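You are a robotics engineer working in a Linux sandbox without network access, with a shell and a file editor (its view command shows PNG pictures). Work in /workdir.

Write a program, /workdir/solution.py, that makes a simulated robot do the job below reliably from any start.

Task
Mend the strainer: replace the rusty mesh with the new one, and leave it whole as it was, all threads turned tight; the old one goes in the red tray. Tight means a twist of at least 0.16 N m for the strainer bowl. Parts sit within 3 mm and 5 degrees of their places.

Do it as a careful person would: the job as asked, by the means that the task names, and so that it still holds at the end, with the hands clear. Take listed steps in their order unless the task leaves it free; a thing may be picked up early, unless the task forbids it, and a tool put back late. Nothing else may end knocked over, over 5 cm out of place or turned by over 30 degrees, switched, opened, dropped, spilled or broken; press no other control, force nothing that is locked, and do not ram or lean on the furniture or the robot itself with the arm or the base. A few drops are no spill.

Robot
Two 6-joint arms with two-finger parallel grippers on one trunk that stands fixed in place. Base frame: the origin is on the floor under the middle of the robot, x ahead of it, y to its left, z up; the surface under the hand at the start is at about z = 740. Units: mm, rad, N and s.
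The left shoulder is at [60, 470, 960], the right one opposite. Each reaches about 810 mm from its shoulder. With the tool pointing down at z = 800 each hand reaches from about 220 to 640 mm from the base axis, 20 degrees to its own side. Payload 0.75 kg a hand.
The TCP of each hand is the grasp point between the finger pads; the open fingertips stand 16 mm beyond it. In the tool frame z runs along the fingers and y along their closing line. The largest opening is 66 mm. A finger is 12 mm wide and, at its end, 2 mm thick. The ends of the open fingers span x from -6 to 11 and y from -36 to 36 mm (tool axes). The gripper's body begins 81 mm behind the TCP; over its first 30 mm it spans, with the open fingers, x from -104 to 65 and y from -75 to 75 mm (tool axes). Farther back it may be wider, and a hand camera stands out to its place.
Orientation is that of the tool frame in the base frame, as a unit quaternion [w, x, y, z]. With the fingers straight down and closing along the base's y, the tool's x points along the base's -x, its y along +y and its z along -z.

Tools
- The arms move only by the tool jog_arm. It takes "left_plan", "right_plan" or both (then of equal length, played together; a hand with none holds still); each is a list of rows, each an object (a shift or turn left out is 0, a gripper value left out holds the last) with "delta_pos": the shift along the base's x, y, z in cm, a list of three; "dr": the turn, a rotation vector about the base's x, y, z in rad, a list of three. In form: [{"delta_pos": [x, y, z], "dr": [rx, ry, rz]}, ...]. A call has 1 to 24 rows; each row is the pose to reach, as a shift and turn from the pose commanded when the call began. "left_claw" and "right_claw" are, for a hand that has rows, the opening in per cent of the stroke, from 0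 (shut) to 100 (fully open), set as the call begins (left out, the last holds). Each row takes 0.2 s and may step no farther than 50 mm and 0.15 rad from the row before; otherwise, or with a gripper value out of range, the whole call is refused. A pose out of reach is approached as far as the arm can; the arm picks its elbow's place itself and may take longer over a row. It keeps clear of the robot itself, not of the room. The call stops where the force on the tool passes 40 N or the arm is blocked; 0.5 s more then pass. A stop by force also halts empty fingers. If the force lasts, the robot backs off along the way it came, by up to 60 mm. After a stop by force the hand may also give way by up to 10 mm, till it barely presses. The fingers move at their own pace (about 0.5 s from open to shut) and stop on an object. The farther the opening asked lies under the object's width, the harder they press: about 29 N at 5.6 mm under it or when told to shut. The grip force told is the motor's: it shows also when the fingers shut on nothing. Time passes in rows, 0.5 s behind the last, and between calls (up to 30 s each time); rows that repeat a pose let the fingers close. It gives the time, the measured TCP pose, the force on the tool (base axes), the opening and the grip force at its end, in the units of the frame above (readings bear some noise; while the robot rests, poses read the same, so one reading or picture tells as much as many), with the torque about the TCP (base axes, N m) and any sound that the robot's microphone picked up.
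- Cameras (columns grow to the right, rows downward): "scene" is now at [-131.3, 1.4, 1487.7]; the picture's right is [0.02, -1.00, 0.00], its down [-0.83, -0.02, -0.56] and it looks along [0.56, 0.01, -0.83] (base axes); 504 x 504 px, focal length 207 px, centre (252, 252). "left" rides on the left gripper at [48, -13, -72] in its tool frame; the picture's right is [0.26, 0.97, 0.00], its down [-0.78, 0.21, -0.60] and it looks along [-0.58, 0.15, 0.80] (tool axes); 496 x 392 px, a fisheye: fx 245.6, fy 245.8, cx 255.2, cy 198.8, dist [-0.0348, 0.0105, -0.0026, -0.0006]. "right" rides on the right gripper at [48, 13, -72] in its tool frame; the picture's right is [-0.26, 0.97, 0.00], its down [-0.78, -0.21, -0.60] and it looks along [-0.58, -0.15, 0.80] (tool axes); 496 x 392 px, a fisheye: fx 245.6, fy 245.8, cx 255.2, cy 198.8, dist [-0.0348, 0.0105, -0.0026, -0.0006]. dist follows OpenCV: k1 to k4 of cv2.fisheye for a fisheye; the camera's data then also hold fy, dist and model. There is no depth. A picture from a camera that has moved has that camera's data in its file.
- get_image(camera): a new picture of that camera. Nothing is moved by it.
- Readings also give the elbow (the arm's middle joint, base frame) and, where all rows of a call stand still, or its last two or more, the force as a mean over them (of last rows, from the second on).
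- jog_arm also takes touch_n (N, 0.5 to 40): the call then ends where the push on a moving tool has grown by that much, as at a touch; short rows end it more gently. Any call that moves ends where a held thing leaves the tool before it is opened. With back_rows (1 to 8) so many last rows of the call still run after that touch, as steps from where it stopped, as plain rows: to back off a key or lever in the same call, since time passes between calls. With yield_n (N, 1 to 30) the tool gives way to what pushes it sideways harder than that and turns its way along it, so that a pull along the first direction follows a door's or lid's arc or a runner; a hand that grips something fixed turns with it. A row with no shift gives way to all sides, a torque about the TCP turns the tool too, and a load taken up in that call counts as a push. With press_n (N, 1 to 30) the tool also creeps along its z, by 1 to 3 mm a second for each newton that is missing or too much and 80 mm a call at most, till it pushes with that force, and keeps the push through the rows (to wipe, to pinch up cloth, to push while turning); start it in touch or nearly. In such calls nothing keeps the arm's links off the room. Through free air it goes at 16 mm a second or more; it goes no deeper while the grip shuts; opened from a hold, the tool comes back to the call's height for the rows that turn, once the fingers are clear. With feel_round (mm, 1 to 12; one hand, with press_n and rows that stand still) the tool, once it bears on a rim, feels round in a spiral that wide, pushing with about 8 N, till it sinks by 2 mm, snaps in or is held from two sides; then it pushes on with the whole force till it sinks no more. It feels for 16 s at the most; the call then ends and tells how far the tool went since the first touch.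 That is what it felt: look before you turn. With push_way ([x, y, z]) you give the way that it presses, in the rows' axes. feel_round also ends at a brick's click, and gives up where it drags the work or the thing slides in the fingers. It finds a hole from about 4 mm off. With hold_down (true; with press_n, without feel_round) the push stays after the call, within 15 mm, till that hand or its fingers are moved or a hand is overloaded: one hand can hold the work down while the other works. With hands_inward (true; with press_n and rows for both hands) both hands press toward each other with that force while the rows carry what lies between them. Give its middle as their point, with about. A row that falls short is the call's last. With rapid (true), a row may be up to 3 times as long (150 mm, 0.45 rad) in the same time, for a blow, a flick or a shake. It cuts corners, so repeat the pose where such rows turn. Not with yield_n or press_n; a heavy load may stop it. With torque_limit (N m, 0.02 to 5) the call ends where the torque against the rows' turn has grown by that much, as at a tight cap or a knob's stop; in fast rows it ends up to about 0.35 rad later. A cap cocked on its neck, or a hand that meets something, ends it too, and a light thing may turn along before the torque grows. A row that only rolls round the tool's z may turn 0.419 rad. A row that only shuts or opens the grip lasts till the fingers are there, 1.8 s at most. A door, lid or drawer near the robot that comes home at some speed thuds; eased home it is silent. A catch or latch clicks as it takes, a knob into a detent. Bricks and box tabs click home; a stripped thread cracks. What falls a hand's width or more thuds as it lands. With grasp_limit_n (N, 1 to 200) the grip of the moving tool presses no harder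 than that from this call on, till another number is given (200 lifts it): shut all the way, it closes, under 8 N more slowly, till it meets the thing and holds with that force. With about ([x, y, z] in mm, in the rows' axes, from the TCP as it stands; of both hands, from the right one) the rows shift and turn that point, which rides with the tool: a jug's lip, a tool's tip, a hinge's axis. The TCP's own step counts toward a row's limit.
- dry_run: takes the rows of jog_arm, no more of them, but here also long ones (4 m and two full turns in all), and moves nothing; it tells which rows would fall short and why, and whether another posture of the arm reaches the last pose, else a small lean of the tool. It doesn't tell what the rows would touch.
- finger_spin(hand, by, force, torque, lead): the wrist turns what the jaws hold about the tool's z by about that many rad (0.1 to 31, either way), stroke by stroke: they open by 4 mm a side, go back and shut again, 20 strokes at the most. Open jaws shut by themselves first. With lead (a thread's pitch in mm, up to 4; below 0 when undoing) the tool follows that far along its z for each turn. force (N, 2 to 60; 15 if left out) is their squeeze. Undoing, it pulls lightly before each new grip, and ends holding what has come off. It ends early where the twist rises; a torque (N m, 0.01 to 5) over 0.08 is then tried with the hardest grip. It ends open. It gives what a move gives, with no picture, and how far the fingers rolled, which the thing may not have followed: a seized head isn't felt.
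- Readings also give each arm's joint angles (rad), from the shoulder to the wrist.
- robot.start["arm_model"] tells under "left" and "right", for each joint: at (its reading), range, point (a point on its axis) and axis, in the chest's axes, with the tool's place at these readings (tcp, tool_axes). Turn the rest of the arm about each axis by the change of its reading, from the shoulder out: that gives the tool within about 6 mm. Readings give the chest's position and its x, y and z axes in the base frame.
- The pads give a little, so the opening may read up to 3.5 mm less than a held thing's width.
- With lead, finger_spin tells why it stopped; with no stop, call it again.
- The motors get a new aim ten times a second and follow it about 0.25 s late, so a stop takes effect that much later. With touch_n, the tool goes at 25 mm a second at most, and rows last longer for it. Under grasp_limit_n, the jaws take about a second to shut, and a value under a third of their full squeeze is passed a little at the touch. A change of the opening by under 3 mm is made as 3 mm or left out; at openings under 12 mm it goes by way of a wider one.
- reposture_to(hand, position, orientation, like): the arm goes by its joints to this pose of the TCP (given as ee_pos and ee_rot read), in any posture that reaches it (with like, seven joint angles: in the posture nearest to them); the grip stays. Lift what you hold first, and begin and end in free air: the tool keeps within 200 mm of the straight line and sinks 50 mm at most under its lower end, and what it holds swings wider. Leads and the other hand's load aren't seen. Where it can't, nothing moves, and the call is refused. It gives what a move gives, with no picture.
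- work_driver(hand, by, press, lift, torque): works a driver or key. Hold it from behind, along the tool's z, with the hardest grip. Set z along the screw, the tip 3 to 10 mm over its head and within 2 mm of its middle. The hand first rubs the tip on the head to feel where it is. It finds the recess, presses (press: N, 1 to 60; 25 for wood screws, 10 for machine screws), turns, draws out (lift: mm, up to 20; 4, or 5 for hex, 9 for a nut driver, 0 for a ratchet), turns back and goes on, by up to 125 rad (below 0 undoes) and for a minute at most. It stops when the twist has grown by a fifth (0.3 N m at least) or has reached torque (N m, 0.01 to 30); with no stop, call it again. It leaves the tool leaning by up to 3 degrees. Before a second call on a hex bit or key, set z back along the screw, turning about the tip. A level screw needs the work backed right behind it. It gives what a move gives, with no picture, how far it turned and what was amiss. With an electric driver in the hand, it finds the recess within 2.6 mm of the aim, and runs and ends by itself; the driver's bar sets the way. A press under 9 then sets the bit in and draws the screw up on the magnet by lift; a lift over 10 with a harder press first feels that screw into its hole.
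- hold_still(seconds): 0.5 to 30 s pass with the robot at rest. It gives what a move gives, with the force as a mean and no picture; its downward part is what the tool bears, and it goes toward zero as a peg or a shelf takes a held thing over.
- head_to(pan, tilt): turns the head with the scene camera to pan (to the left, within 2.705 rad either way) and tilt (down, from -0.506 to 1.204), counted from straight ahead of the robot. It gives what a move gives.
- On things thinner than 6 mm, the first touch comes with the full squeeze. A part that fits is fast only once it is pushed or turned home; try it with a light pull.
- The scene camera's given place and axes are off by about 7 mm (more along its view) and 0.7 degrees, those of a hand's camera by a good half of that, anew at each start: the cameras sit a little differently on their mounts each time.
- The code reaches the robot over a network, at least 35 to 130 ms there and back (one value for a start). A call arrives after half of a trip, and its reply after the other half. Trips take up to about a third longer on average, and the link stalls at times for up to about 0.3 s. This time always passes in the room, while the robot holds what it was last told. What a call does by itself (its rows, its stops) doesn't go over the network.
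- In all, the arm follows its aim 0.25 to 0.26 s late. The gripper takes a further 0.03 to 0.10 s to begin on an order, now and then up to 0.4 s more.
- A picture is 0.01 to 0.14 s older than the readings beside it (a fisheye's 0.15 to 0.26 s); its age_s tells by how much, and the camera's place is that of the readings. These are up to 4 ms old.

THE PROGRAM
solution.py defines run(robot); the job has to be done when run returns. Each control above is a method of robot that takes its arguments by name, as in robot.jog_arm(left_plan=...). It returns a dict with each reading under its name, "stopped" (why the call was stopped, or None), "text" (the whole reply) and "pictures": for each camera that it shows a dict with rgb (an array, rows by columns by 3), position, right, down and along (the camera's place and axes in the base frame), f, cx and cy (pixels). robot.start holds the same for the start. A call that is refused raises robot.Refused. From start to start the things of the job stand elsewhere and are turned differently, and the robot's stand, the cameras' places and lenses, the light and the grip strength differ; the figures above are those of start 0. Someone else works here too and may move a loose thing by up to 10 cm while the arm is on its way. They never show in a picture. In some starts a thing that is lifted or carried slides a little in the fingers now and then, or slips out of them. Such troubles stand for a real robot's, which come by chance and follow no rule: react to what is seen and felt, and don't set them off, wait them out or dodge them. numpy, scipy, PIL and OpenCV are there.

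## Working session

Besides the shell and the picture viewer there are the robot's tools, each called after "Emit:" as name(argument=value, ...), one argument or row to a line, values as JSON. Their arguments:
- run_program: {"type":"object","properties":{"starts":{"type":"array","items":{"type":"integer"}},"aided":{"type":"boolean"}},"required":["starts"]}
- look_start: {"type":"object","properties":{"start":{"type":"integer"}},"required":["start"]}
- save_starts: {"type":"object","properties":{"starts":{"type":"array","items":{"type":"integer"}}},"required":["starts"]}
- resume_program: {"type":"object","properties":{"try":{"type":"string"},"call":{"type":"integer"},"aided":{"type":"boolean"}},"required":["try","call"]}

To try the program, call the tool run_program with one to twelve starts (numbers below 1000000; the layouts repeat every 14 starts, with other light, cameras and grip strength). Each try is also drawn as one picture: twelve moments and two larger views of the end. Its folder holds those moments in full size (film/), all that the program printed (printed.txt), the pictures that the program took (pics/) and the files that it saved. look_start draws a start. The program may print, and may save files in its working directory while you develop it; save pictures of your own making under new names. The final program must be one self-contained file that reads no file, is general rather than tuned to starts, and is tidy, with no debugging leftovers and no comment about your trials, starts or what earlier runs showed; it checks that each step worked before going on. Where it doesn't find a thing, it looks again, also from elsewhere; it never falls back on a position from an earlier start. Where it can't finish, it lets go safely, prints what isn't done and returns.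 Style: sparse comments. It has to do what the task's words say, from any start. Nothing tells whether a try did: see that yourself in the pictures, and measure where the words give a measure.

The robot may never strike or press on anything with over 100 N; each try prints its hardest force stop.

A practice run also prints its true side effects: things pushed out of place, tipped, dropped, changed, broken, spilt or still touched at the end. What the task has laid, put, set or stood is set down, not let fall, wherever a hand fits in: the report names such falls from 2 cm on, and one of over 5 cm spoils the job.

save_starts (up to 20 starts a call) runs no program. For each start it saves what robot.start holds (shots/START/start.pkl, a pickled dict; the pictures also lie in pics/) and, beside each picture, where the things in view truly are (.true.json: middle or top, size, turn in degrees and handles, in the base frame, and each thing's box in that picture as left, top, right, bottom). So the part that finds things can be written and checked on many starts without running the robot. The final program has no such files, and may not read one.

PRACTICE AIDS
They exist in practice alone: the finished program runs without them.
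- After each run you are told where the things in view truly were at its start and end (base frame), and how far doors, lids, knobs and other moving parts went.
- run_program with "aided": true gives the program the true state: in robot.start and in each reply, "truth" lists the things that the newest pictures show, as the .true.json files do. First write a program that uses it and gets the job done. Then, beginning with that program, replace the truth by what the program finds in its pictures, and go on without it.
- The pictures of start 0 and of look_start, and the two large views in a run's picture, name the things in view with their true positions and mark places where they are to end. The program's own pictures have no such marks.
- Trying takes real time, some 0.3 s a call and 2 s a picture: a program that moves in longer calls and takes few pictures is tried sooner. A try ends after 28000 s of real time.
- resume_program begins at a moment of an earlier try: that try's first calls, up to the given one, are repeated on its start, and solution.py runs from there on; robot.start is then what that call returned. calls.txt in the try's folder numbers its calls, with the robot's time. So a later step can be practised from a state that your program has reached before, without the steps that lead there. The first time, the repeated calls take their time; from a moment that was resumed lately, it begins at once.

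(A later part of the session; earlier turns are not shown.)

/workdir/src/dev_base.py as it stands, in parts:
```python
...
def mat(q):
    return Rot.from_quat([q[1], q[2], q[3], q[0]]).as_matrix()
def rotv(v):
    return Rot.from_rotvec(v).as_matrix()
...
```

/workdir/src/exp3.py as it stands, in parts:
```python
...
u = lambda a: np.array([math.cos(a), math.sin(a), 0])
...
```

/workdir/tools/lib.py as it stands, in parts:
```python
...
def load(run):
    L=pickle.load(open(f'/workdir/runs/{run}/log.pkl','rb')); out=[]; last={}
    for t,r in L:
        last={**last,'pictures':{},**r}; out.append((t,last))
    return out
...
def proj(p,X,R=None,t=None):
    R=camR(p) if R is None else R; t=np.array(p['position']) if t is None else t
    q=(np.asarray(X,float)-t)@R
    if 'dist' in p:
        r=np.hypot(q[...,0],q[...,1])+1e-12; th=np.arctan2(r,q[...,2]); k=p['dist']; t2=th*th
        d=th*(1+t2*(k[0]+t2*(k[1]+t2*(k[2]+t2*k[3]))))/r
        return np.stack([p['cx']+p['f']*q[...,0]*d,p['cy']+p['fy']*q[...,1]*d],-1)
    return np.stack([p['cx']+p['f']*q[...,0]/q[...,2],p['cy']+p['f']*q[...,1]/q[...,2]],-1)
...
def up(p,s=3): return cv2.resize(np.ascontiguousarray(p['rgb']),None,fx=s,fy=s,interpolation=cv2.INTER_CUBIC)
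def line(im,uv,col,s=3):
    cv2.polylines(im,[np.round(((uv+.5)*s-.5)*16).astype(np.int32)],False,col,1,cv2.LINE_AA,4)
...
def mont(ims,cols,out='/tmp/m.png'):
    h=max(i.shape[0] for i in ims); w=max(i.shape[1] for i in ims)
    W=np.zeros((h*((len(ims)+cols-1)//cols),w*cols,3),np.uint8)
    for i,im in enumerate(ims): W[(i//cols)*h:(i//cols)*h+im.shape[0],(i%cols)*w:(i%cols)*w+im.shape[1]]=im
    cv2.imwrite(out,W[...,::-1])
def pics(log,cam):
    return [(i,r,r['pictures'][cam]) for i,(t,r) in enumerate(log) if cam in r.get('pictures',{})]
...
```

Emit:
run_program(
  starts=[0,6],
)

```text
start 0: the program ran to its end; ended at 170 s after 160 calls; force stops 0; side effects: none; picture: runs/006_start0/film.png
truly, at the start (base frame, mm): strainer head middle [438.0, -96.0, 799.0], turned -75.0 degrees; new mesh middle [422.0, 277.0, 774.0], turned 112.0 degrees; strainer cover middle [438.0, -96.0, 856.0], turned -75.0 degrees; scrap top [426.0, -339.0, 744.0], turned -69.0 degrees; strainer board middle [460.0, 268.0, 744.0], turned -100.0 degrees; red tray middle [426.0, -339.0, 755.0], turned -69.0 degrees
truly, at the end (base frame, mm): strainer head middle [438.0, -96.0, 799.0], turned -75.0 degrees; new mesh middle [422.0, 277.0, 774.0], turned 112.0 degrees; strainer cover middle [438.0, -96.0, 856.0], turned -75.0 degrees; scrap top [426.0, -339.0, 744.0], turned -69.0 degrees; red tray middle [426.0, -339.0, 755.0], turned -69.0 degrees; strainer board middle [460.0, 268.0, 744.0], turned -100.0 degrees; purple towel middle [661.0, 519.0, 768.0], its own corners [[627.0, 558.0, 775.0], [599.0, 487.0, 803.0], [750.0, 463.0, 786.0], [752.0, 583.0, 757.0]], 19% lying open; green linen box middle [660.0, 520.0, 775.0], turned -90.0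 degrees; banded pack of pillowcases middle [428.0, -786.0, 897.0], turned -178.0 degrees; banded pack of pillowcases middle [428.0, -786.0, 932.0], turned -178.0 degrees; banded pack of pillowcases middle [428.0, -786.0, 967.0], turned 179.0 degrees

start 6: the program ran to its end; ended at 168 s after 160 calls; force stops 0; side effects: none; picture: runs/006_start6/film.png
truly, at the start (base frame, mm): strainer head middle [438.0, -94.0, 799.0], turned -123.0 degrees; new mesh middle [432.0, 219.0, 774.0], turned -54.0 degrees; strainer cover middle [438.0, -94.0, 856.0], turned -123.0 degrees; scrap top [307.0, -320.0, 744.0], turned -92.0 degrees; red tray middle [307.0, -320.0, 755.0], turned -92.0 degrees; strainer board middle [479.0, 244.0, 744.0], turned -88.0 degrees; leaflet middle [750.0, 11.0, 873.0], turned -93.0 degrees
truly, at the end (base frame, mm): strainer head middle [438.0, -94.0, 799.0], turned -123.0 degrees; new mesh middle [432.0, 219.0, 774.0], turned -54.0 degrees; strainer cover middle [438.0, -94.0, 856.0], turned -123.0 degrees; scrap top [307.0, -320.0, 744.0], turned -92.0 degrees; red tray middle [307.0, -320.0, 755.0], turned -92.0 degrees; strainer board middle [479.0, 244.0, 744.0], turned -88.0 degrees; purple towel middle [611.0, 518.0, 768.0], its own corners [[577.0, 557.0, 775.0], [549.0, 487.0, 803.0], [700.0, 462.0, 786.0], [702.0, 582.0, 757.0]], 19% lying open; green linen box middle [610.0, 520.0, 775.0], turned -90.0 degrees; banded pack of pillowcases middle [377.0, -786.0, 897.0], turned -178.0 degrees; banded pack of pillowcases middle [378.0, -786.0, 932.0], turned -178.0 degrees; banded pack of pillowcases middle [378.0, -786.0, 967.0], turned 179.0 degrees
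```

```bash
cd /workdir; ls runs; cat > tools/kin.py <<'E'
from lib import *
J6=[0,1,3,4,5,6]
class Kin:
    def __init__(s,m):
        s.at=np.array(m['at'])[J6]; s.pt=np.array(m['point'])[J6]+[0,0,960]; s.ax=np.array(m['axis'])[J6]; s.ax/=np.linalg.norm(s.ax,axis=1,keepdims=True)
        s.tcp=np.array(m['tcp'])+[0,0,960]; u,_,v=np.linalg.svd(np.array(m['tool_axes']).T); s.R=u@v
    def fk(s,q):
        R=np.eye(3); t=np.zeros(3); A=[];O=[]
        for a,o,dq in zip(s.ax,s.pt,q-s.at):
            A.append(R@a);O.append(R@o+t); Q=rotv(a*dq); t=t+R@(o-Q@o); R=R@Q
        p=R@s.tcp+t; A=np.array(A)
        return p,R@s.R,np.r_[np.cross(A,p-np.array(O)).T,A.T]
    def ik(s,p,R,q):
        q=np.array(q,float)
        for i in range(8):
            a,B,J=s.fk(q); q=q+np.linalg.solve(J,np.r_[p-a,Rot.from_matrix(R@B.T).as_rotvec()])
        return q
E
cat > /tmp/a.py <<'E'
import sys,os; sys.path.insert(0,'/workdir/tools')
from kin import *
np.set_printoptions(precision=1,suppress=True,linewidth=170,formatter={'float':lambda x:'%6.1f'%x})
run=sorted(os.listdir('runs'))[-2]; log=load(run); h='right'; K=Kin(log[0][1]['arm_model'][h]); prev=K.at; pc=K.at
for t,r in log[1:50]:
    _,P,R,n,kw=r['cmd']; q=np.array(r[h+'_joint angles'])[J6]; qc=K.ik(P,R,q); qm=K.ik(np.array(r[h+'_ee_pos']),mat(r[h+'_ee_rot']),q)
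    J=K.fk(q)[2]; tau=J[:3].T@r[h+'_ft_force']/1000+J[3:].T@r[h+'_moment']
    print('%2d'%n,'dc',np.clip((qc-pc)*1000,-99,99),'err',(qc-q)*1000,'tau',tau*10,list(kw.values()) or ''); prev=q; pc=qc
E
python3 /tmp/a.py
```

```text
002_start12
004_start0
005_start0
006_start0
006_start6
 8 dc [ -99.0   99.0   99.0   77.9  -99.0  -99.0] err [   2.8   11.6   -5.1  -10.5   -8.0    8.7] tau [   4.1  -16.1  -16.7    0.9   -3.6   -0.7] 
 1 dc [  11.2  -11.0    5.9    9.5    3.0   -7.2] err [   7.0   -1.4   -6.2  -19.1   -1.0   19.5] tau [   2.4   -4.2  -20.7    0.9  -10.6   -0.2] 
 3 dc [  -4.6  -20.6   13.2   -6.9   -0.3   18.4] err [   4.5  -13.0   -7.0  -23.9   -1.4   21.9] tau [  -2.3    2.3  -33.1    1.1  -19.7    0.5] 
 2 dc [   1.7  -27.5   26.1   -9.8  -34.7   28.4] err [   7.2  -12.5   -4.8  -23.7   -5.0   24.3] tau [  -3.1    2.9  -34.3    1.0  -20.3    0.4] 
 1 dc [  -1.6   -5.6    8.9   10.0  -11.7   -6.4] err [   5.7  -11.1   -4.9  -14.7   -5.8   17.9] tau [   2.3    3.7  -29.4    0.3  -17.2   -0.9] 
 1 dc [  11.9   18.0  -21.3  -28.5   12.7   28.0] err [  10.5    6.9  -24.2  -26.2    4.9   25.0] tau [  -0.2   10.8   25.8   -0.1   11.1    0.2] 
 1 dc [   5.8    1.9   27.3   -1.7  -26.3    5.0] err [   6.3    8.8   -5.8  -15.9   -5.4   12.0] tau [  -4.3  -14.2  -18.7   -0.2   -5.4    0.2] 
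 1 dc [   3.3    4.9  -10.2   -4.8    9.7    8.9] err [   9.6   13.7  -16.1  -20.7    4.4   19.9] tau [  -6.3   -6.7    0.7   -1.3    2.1    0.2] 
 2 dc [  22.0   -3.8    5.2  -28.6    1.6   38.9] err [  12.6    9.9  -10.9  -24.3   -0.0   21.8] tau [  -4.2   -2.6    6.3   -0.5    2.9    0.6] 
 2 dc [  -9.2  -28.6   34.7   -2.1    4.6  -26.7] err [   5.4   -9.8   -4.2  -24.4   -0.5   23.1] tau [  -0.8    4.9  -28.6   -0.9  -19.9   -0.7] 
 5 dc [ -99.0   99.0  -99.0   73.2   99.0  -57.0] err [   6.5    9.6  -20.4  -18.2    0.9   20.1] tau [   1.8    6.2   35.3   -2.4   20.0   -0.8] 
 1 dc [  16.8    7.5   -7.7  -29.8    0.3   36.9] err [  11.3    8.1  -16.1  -27.0   -1.9   22.0] tau [  -0.9    7.2   32.0   -0.6   17.5    0.3] 
 2 dc [  -7.6    3.2    1.5    7.4   -2.1   -8.5] err [   3.7    9.3  -14.6  -17.6   -3.9   15.5] tau [   2.8    0.5   20.6    0.9   15.1    0.5] 
 1 dc [   1.0    0.0   -4.8    0.4    4.0    2.2] err [   4.7    8.3  -17.4  -17.2    0.1   17.7] tau [   2.1    9.5   34.5    0.4   17.5    0.4] 
 1 dc [  11.4  -22.9   33.4  -26.3   -4.4   32.0] err [  11.1  -14.6   -5.0  -20.5    0.7   19.7] tau [  -3.2    6.2  -24.6   -0.2  -18.7    0.1] 
 3 dc [  -0.0    0.0   -0.0    0.0   -0.0   -0.0] err [   9.1  -14.6   -5.0  -17.5   -4.3   14.7] tau [   0.5    8.2  -11.5   -0.7  -12.2   -0.7] [30]
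 1 dc [  15.5  -25.6    6.8  -10.9   -5.2   58.4] err [  10.6  -16.2   -2.2  -23.3   -6.5   21.1] tau [  -2.5    7.2  -29.6    0.7  -20.9    0.4] 
 3 dc [   0.0    0.0    0.0   -0.0   -0.0    0.0] err [  10.6  -16.2   -2.2  -26.3   -8.5   24.1] tau [  -0.1    7.0   16.4   -1.4    6.8   -0.4] [100]
 1 dc [  -2.4    0.5   -2.3    0.7    5.8   -2.8] err [   8.2  -15.7   -6.4  -18.6    1.3   18.3] tau [  -4.1    4.8  -33.8    0.2  -21.8    0.5] 
 1 dc [   1.0    2.6    0.8    3.0    2.5    6.8] err [   9.2  -13.1   -8.6  -15.6    3.8   14.1] tau [   2.5    1.9  -32.5    1.4  -20.4   -0.2] 
 3 dc [  99.0  -99.0   99.0  -70.5   12.2   99.0] err [   8.3   -5.1   -7.3  -15.1    5.0   14.8] tau [  -3.2    6.8  -28.0   -0.3  -20.0    0.8] 
 2 dc [  -4.4  -12.0   22.7    6.0  -17.9  -10.6] err [   3.9  -10.1   -2.7   -7.1   -6.0    2.2] tau [  -4.7    0.7  -33.2   -1.4  -19.2    0.6] 
 1 dc [   8.5  -17.2   57.6  -22.7  -63.9   50.6] err [   5.4   -6.3   -4.0  -10.7   -6.9   10.8] tau [   1.5    1.6  -30.2    0.7  -17.4    0.3] 
 1 dc [   2.6   -5.3   -1.0   -7.1    5.7    1.4] err [   8.0   -7.6   -7.0  -15.8    0.9   12.2] tau [  -1.8    8.4  -17.0    0.2  -15.3    0.5] 
 5 dc [  50.5   -9.7   35.8  -60.7  -29.1   99.0] err [   6.5   -2.3   -7.3  -11.5    2.7   10.8] tau [  -1.2    1.3  -33.0   -0.8  -18.6    0.4] 
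 1 dc [  -0.0    0.0   -0.0   -0.0   -0.0   -0.0] err [   6.5   -2.3   -7.3  -11.5    1.7   10.8] tau [   1.5    8.9   -7.3   -1.0   -9.6   -0.8] [60]
 7 dc [  11.1   25.7   35.1    4.8  -40.2   17.8] err [   6.6   18.4  -11.2   -8.7    4.5    7.6] tau [   1.2  -13.4  -16.3   -1.7   -2.9   -0.9] 
 2 dc [  -6.6   -4.8   -5.3   33.5    0.6  -21.6] err [  -0.0   13.6  -16.4    1.8    3.1   -0.0] tau [   1.2    0.1   11.6   -0.5    5.4   -0.8] 
 1 dc [   9.9  -17.5   31.4  -24.6  -51.4    9.9] err [   6.8   -1.9   -7.1  -11.8   -0.3   11.9] tau [   1.3    4.3  -26.3    0.2  -15.5    0.2] 
 6 dc [  23.3  -41.8    9.7   10.3   32.8   37.1] err [   4.2   -1.7   -8.3   -1.5    7.6    1.0] tau [   3.5    3.7  -26.0    1.3  -18.6    0.5] 
 5 dc [ -99.0   99.0  -99.0   99.0  -76.4  -99.0] err [   2.1   11.9  -19.1  -17.8   -5.9   18.9] tau [   1.9    2.1   28.5   -1.2   17.4   -0.8] 
 2 dc [  10.8  -24.1   43.0   -7.3   -6.1   88.7] err [   3.9  -12.2   -2.1  -13.1   -3.0    9.6] tau [  -3.9    6.2  -30.7   -1.0  -19.5   -0.3] 
 6 dc [  17.8  -41.9   62.4   36.8  -46.5  -52.3] err [   7.7  -14.1   -0.6  -13.3   -9.5   11.3] tau [  -2.5    4.5  -31.9   -0.2  -17.8   -0.3] 
 1 dc [   1.1   -4.2   11.5    5.7  -12.2  -12.6] err [   7.9  -12.3   -3.1  -14.5   -5.6   10.7] tau [  -3.4    5.0  -32.0   -0.8  -18.1   -0.7] 
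 1 dc [   9.0    0.2   11.6  -14.5  -18.6   18.6] err [   7.9  -12.1   -0.6  -25.0  -12.2   20.3] tau [  -4.0    6.3  -31.7    1.0  -17.8    0.8] 
 1 dc [  -3.4   -4.3   12.3   12.9  -10.5  -22.5] err [   4.5  -13.4   -2.3  -26.1   -7.8   27.7] tau [   2.7    5.5  -29.8    0.3  -16.5   -0.8] 
 3 dc [   6.7    6.2   -0.1  -77.2   11.3   83.9] err [   9.2   -5.2   -7.4  -32.3    0.5   31.7] tau [  -3.2    4.5  -11.6   -0.1   -9.2    0.2] 
 1 dc [  26.8   24.3  -28.6  -89.6   28.3   73.5] err [   7.0   14.1  -24.0  -23.9    9.9   23.1] tau [  -2.7    5.7   34.5    0.6   16.5    0.8] 
 1 dc [  -4.1    4.8    0.1    3.8   -6.2   -7.3] err [   3.0   11.9  -19.8  -16.2    1.7   13.8] tau [  -2.1    2.2   28.8    0.3   16.9    0.4] 
 4 dc [ -15.9   26.3  -11.0   25.0  -22.5  -35.4] err [   4.1   11.2  -22.8  -23.2    0.2   23.4] tau [   4.8    4.5   29.6    0.5   17.5   -0.5] 
 5 dc [  99.0  -71.6   99.0  -11.2   99.0   99.0] err [   6.5   -0.4   -4.3   -8.4    1.5   11.2] tau [  -2.4    2.3  -30.2   -2.7  -20.4   -1.0] 
 1 dc [   9.2  -16.6   16.1  -11.2   -7.5    9.7] err [  10.7   -3.0   -4.2  -19.6    0.0   19.0] tau [  -0.9    1.8  -31.4    0.2  -17.8    0.4] 
 1 dc [   1.9    1.1    7.7   -0.3   -9.2   -1.6] err [   8.6    1.2   -5.4  -17.8   -2.2   15.4] tau [   0.5    1.3  -26.3    1.1  -14.2    0.9] 
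 1 dc [   3.6   11.1  -25.5  -14.6   61.4   18.8] err [   5.2   12.2  -19.9   -9.4    4.2   11.2] tau [  -2.2    9.7   27.1    1.5   10.9    1.0] 
 2 dc [ -23.2   57.6  -19.1   32.4  -27.2  -33.6] err [  -2.0   19.8  -24.0   -2.0   -2.0    2.6] tau [   1.6    2.0   24.6    0.2   15.5   -0.3] 
 3 dc [  -0.0    0.0    0.0    0.0   -0.0   -0.0] err [  -2.0   17.8  -20.0   -2.0   -0.0    4.6] tau [   2.2    0.6   18.7   -0.3   12.6   -0.8] [30]
 1 dc [ -11.6   -7.1    2.9   -2.2   -4.0    6.8] err [   0.4   10.8  -15.0   -4.2   -4.1    9.5] tau [   2.2    9.4   30.5    0.4   14.0   -0.5] 
 3 dc [   0.0   -0.0    0.0    0.0    0.0    0.0] err [   0.4   10.8  -15.0   -4.2    4.9    9.5] tau [  -0.4   -5.5  -20.9   -1.3   -8.2   -0.4] [100]
 1 dc [  10.0   -7.0    7.5   13.1   -2.7   -2.2] err [   6.4    3.7   -7.5   -6.1    2.3    5.2] tau [   0.6   -1.2  -20.6   -0.9  -13.1   -0.6] 
```

```bash
cd /workdir; cat > /tmp/a.py <<'E'
import sys,os; sys.path.insert(0,'/workdir/tools')
from kin import *
np.set_printoptions(precision=2,suppress=True,linewidth=170)
import pickle
out={}
for run in ('006_start0','006_start6'):
  log=load(run)
  for h in ('right','left'):
    K=Kin(log[0][1]['arm_model'][h]); L=[r for t,r in log[1:] if r['cmd'][0]==h]
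    QM=[];QC=[];JJ=[]
    for r in L:
        _,P,R,n,kw=r['cmd']; q=np.array(r[h+'_joint angles'])[J6]; QC.append(K.ik(P,R,q)); QM.append(K.ik(np.array(r[h+'_ee_pos']),mat(r[h+'_ee_rot']),q)); JJ.append(K.fk(q)[2])
    QM,QC,JJ=map(np.array,(QM,QC,JJ)); JI=np.linalg.inv(JJ)
    def pred(v):
        qc=QC+JI@np.r_[v[:3],v[3:6]/1000]
        prev=np.r_[[K.at],QM[:-1]]
        g=np.zeros_like(qc); g[:,1]=v[12]/1000*(-JJ[:,2,1]/500); g[:,2]=v[13]/1000*(-JJ[:,2,2]/300); g[:,4]=v[14]/1000*(-JJ[:,2,4]/100)
        hw=np.tile(v[6:12]/1000,(len(qc),1)); hw[:,1]+=v[15]/1000*(-JJ[:,2,1]/500-1)
        return np.clip(prev,qc+g-hw,qc+g+hw)
    def res(v):
        e=np.einsum('nij,nj->ni',JJ,pred(v)-QM); e[:,3:]*=200; return np.r_[e.ravel(),v[12:]*.1]
    s=least_squares(res,np.r_[np.zeros(6),3,12,9,7,5,7,0,0,0,0],loss='soft_l1')
    e=res(s.x)[:-4].reshape(-1,6); print(run,h,s.x[:6],'hw',s.x[6:12],'sag',s.x[12:]); print('   rms',e.std(0),'joint',(pred(s.x)-QM).std(0)*1000)
    out[run,h]=(QC+JI@np.r_[s.x[:3],s.x[3:6]/1000],QM,pred(s.x))
pickle.dump(out,open('/tmp/o.pkl','wb'))
im=np.full((600,1500,3),255,np.uint8)
for row,run in enumerate(('006_start0','006_start6')):
    qc,qm,pr=out[run,'right']
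    for j in range(5):
        x=(qc[1:,j]-qm[:-1,j])*1000; y=(qc[1:,j]-qm[1:,j])*1000; o=np.array([150+300*j,150+300*row])
        cv2.line(im,(o[0]-140,o[1]),(o[0]+140,o[1]),(180,)*3); cv2.line(im,(o[0],o[1]-140),(o[0],o[1]+140),(180,)*3)
        for k in (-10,10): cv2.line(im,(o[0]-140,o[1]+6*k),(o[0]+140,o[1]+6*k),(225,)*3)
        for a,b in zip(x,y): cv2.circle(im,(int(o[0]+np.clip(a,-55,55)*2.5),int(o[1]-b*6)),2,(200,0,0),-1)
mont([im],1)
E
rm -f /tmp/m.png; python3 /tmp/a.py
```

```text
006_start0 right [-2.33 -0.94  4.1  11.01 -4.93  1.5 ] hw [ 2.89 13.51  7.51  3.16  3.19  1.9 ] sag [21.08  0.83  1.34  9.63]
   rms [0.54 0.57 0.6  0.6  0.68 0.66] joint [2.08 1.76 2.55 7.64 3.85 8.98]
006_start0 left [ -0.1   -0.51   8.25 -19.87  -3.25  -6.96] hw [ 2.8  13.45  7.42  3.27  3.19  1.84] sag [20.68  3.37  0.95  9.92]
   rms [0.59 0.68 0.71 0.48 0.79 0.89] joint [ 1.94  1.48  3.27 14.9   4.95 16.17]
006_start6 right [-2.15 -0.67  5.04 10.69 -7.99  2.84] hw [ 2.29 12.58  7.66  3.01  3.81  2.7 ] sag [25.2  -2.09  0.47  6.96]
   rms [0.8  0.64 0.67 0.64 0.67 0.61] joint [ 2.71  2.04  3.24  8.85  3.97 10.44]
006_start6 left [ -2.13   0.74   8.83 -18.38  -1.67  -6.64] hw [ 2.68 11.13  7.84  2.91  2.66  1.99] sag [24.47 -2.71  3.38  6.4 ]
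   rms [0.69 0.74 0.71 0.58 0.66 0.83] joint [ 2.33  2.28  2.91 16.62  4.16 18.15]
```

View /tmp/m.png

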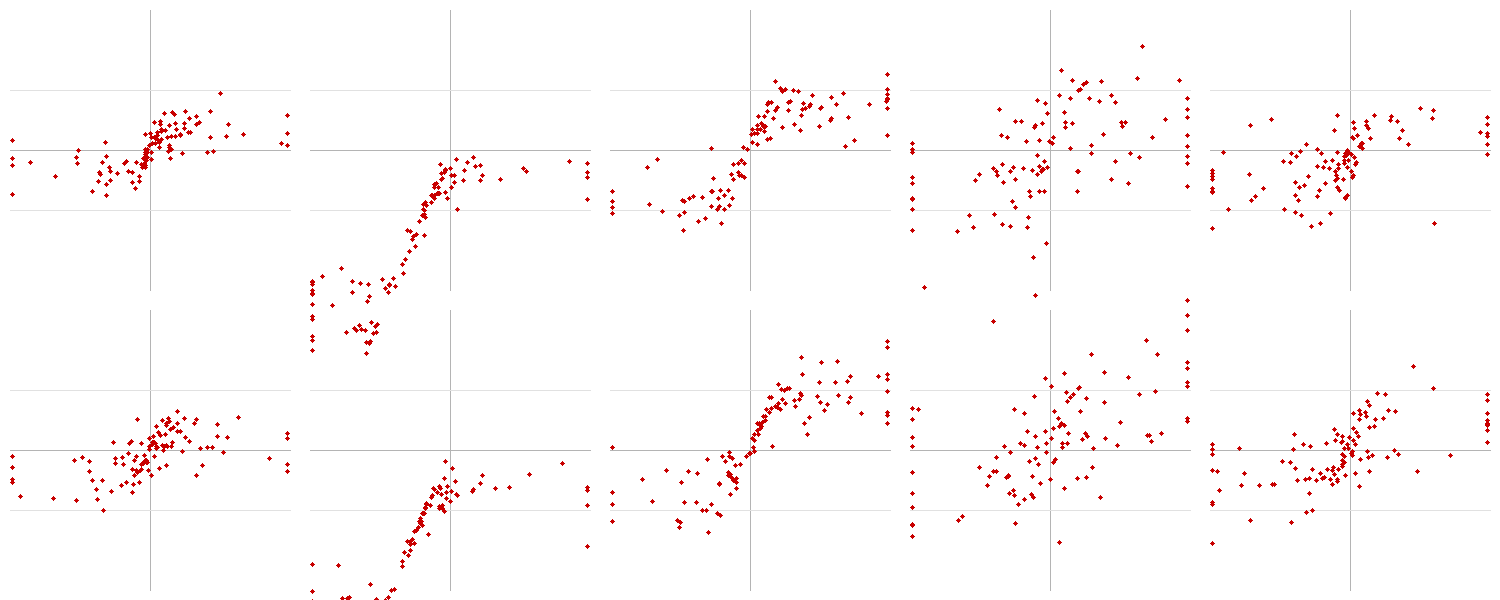

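```bash
cd /workdir
python3 - <<'E'
s=open('/tmp/a.py').read()
s=s.replace("qc=QC+JI@np.r_[v[:3],v[3:6]/1000]","qc=QC+np.einsum('nij,nj->ni',JI,np.c_[np.tile(v[:3],(len(RR),1)),RR@v[3:6]/1000])")
s=s.replace("QM,QC,JJ=map","RR=np.array([r['cmd'][2] for r in L]); QM,QC,JJ=map")
s=s.replace("hw[:,1]+=v[15]/1000*(-JJ[:,2,1]/500-1)","hw[:,1]+=v[15]/1000*(-JJ[:,2,1]/500-1); g[:,1]+=v[16]/1000*(-JJ[:,2,2]/300)")
s=s.replace("7,0,0,0,0]","7,0,0,0,0,0]").replace("[:-4]","[:-5]")
s=s[:s.index("    out[run,h]")]
s+="""    q=np.array([np.array(r[h+'_joint angles'])[J6] for r in L]); print('   readings vs ik',(q-QM).std(0)*1000,(q-QM).mean(0)*1000)
    big=np.array([r['cmd'][3]>3 for r in L]); print('   big',e[big].std(0),'small',e[~big].std(0))
"""
open('/tmp/a.py','w').write(s)
E
python3 /tmp/a.py
```

```text
006_start0 right [-1.83 -0.74  4.5  -8.37 -9.73  1.17] hw [ 2.89 13.62  7.4   3.06  3.1   2.01] sag [21.68  2.96 -0.08 10.71 -0.94]
   rms [0.53 0.56 0.62 0.57 0.57 0.57] joint [1.86 1.67 2.46 6.86 3.74 7.69]
   readings vs ik [0.79 0.72 1.07 1.74 1.3  2.17] [ 0.12 -0.17  0.31  0.02 -0.13  0.19]
   big [0.45 0.66 0.68 0.41 0.51 0.48] small [0.54 0.54 0.6  0.59 0.58 0.58]
006_start0 left [  0.78  -1.09   8.42  17.51 -12.2   -0.31] hw [ 2.79 12.9   7.4   2.92  2.97  1.53] sag [19.34  7.43 -1.89  7.28 -1.34]
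   rms [0.54 0.69 0.67 0.5  0.55 0.64] joint [1.77 1.31 2.76 8.03 4.27 9.07]
   readings vs ik [0.79 0.77 0.98 3.33 1.41 3.73] [ 0.31  0.06 -0.33 -0.86 -0.04  0.76]
   big [0.36 0.72 0.74 0.32 0.41 0.75] small [0.57 0.64 0.65 0.5  0.56 0.61]
006_start6 right [ -0.43   0.03   5.76  -7.4  -13.44  -0.48] hw [ 2.22 12.82  7.68  2.5   4.18  2.06] sag [28.56  5.23 -3.87  8.01 -5.94]
   rms [0.75 0.63 0.67 0.5  0.57 0.59] joint [2.38 1.89 2.96 8.07 3.59 9.64]
   readings vs ik [0.88 0.8  0.97 2.19 1.21 2.61] [-0.03 -0.08 -0.13  0.17 -0.04 -0.21]
   big [0.8  0.62 0.72 0.54 0.63 0.62] small [0.74 0.63 0.65 0.49 0.56 0.57]
006_start6 left [ -1.02   0.08   9.85  17.44 -11.27  -0.31] hw [ 2.77 10.9   8.09  2.88  2.91  1.55] sag [21.91  2.32 -0.51  5.83  0.75]
   rms [0.68 0.76 0.71 0.59 0.47 0.63] joint [ 2.25  2.15  2.78 10.23  3.66 11.37]
   readings vs ik [0.94 0.7  1.07 2.59 1.36 2.94] [ 0.09  0.42 -0.68 -0.13  0.33  0.48]
   big [0.92 0.89 0.98 0.55 0.34 0.85] small [0.63 0.7  0.63 0.59 0.48 0.58]
```

```bash
cd /workdir; cat > /tmp/a.py <<'E'
import sys; sys.path.insert(0,'/workdir/tools')
from lib import *
log=load('004_start0')
ims=[]
for i,r,p in pics(log,'left')[1:5]:
    c=proj(p,np.array([422,277,778.])).astype(int); im=up(p,3); y=max(c[1]*3-210,0); x=c[0]*3-180; ims.append(im[y:y+420,x:x+360])
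for s in (3,17,31,1011):
    d=pickle.load(open(f'shots/{s}/start.pkl','rb')); p=d['pictures']['left']; c=proj(p,np.array([288,210,754.])).astype(int); im=up(p,4); y=max(c[1]*4-150,0); x=c[0]*4-180; ims.append(im[y:y+300,x:x+360])
mont(ims,4)
E
rm -f /tmp/m.png; python3 /tmp/a.py
```

```text
(no output)
```

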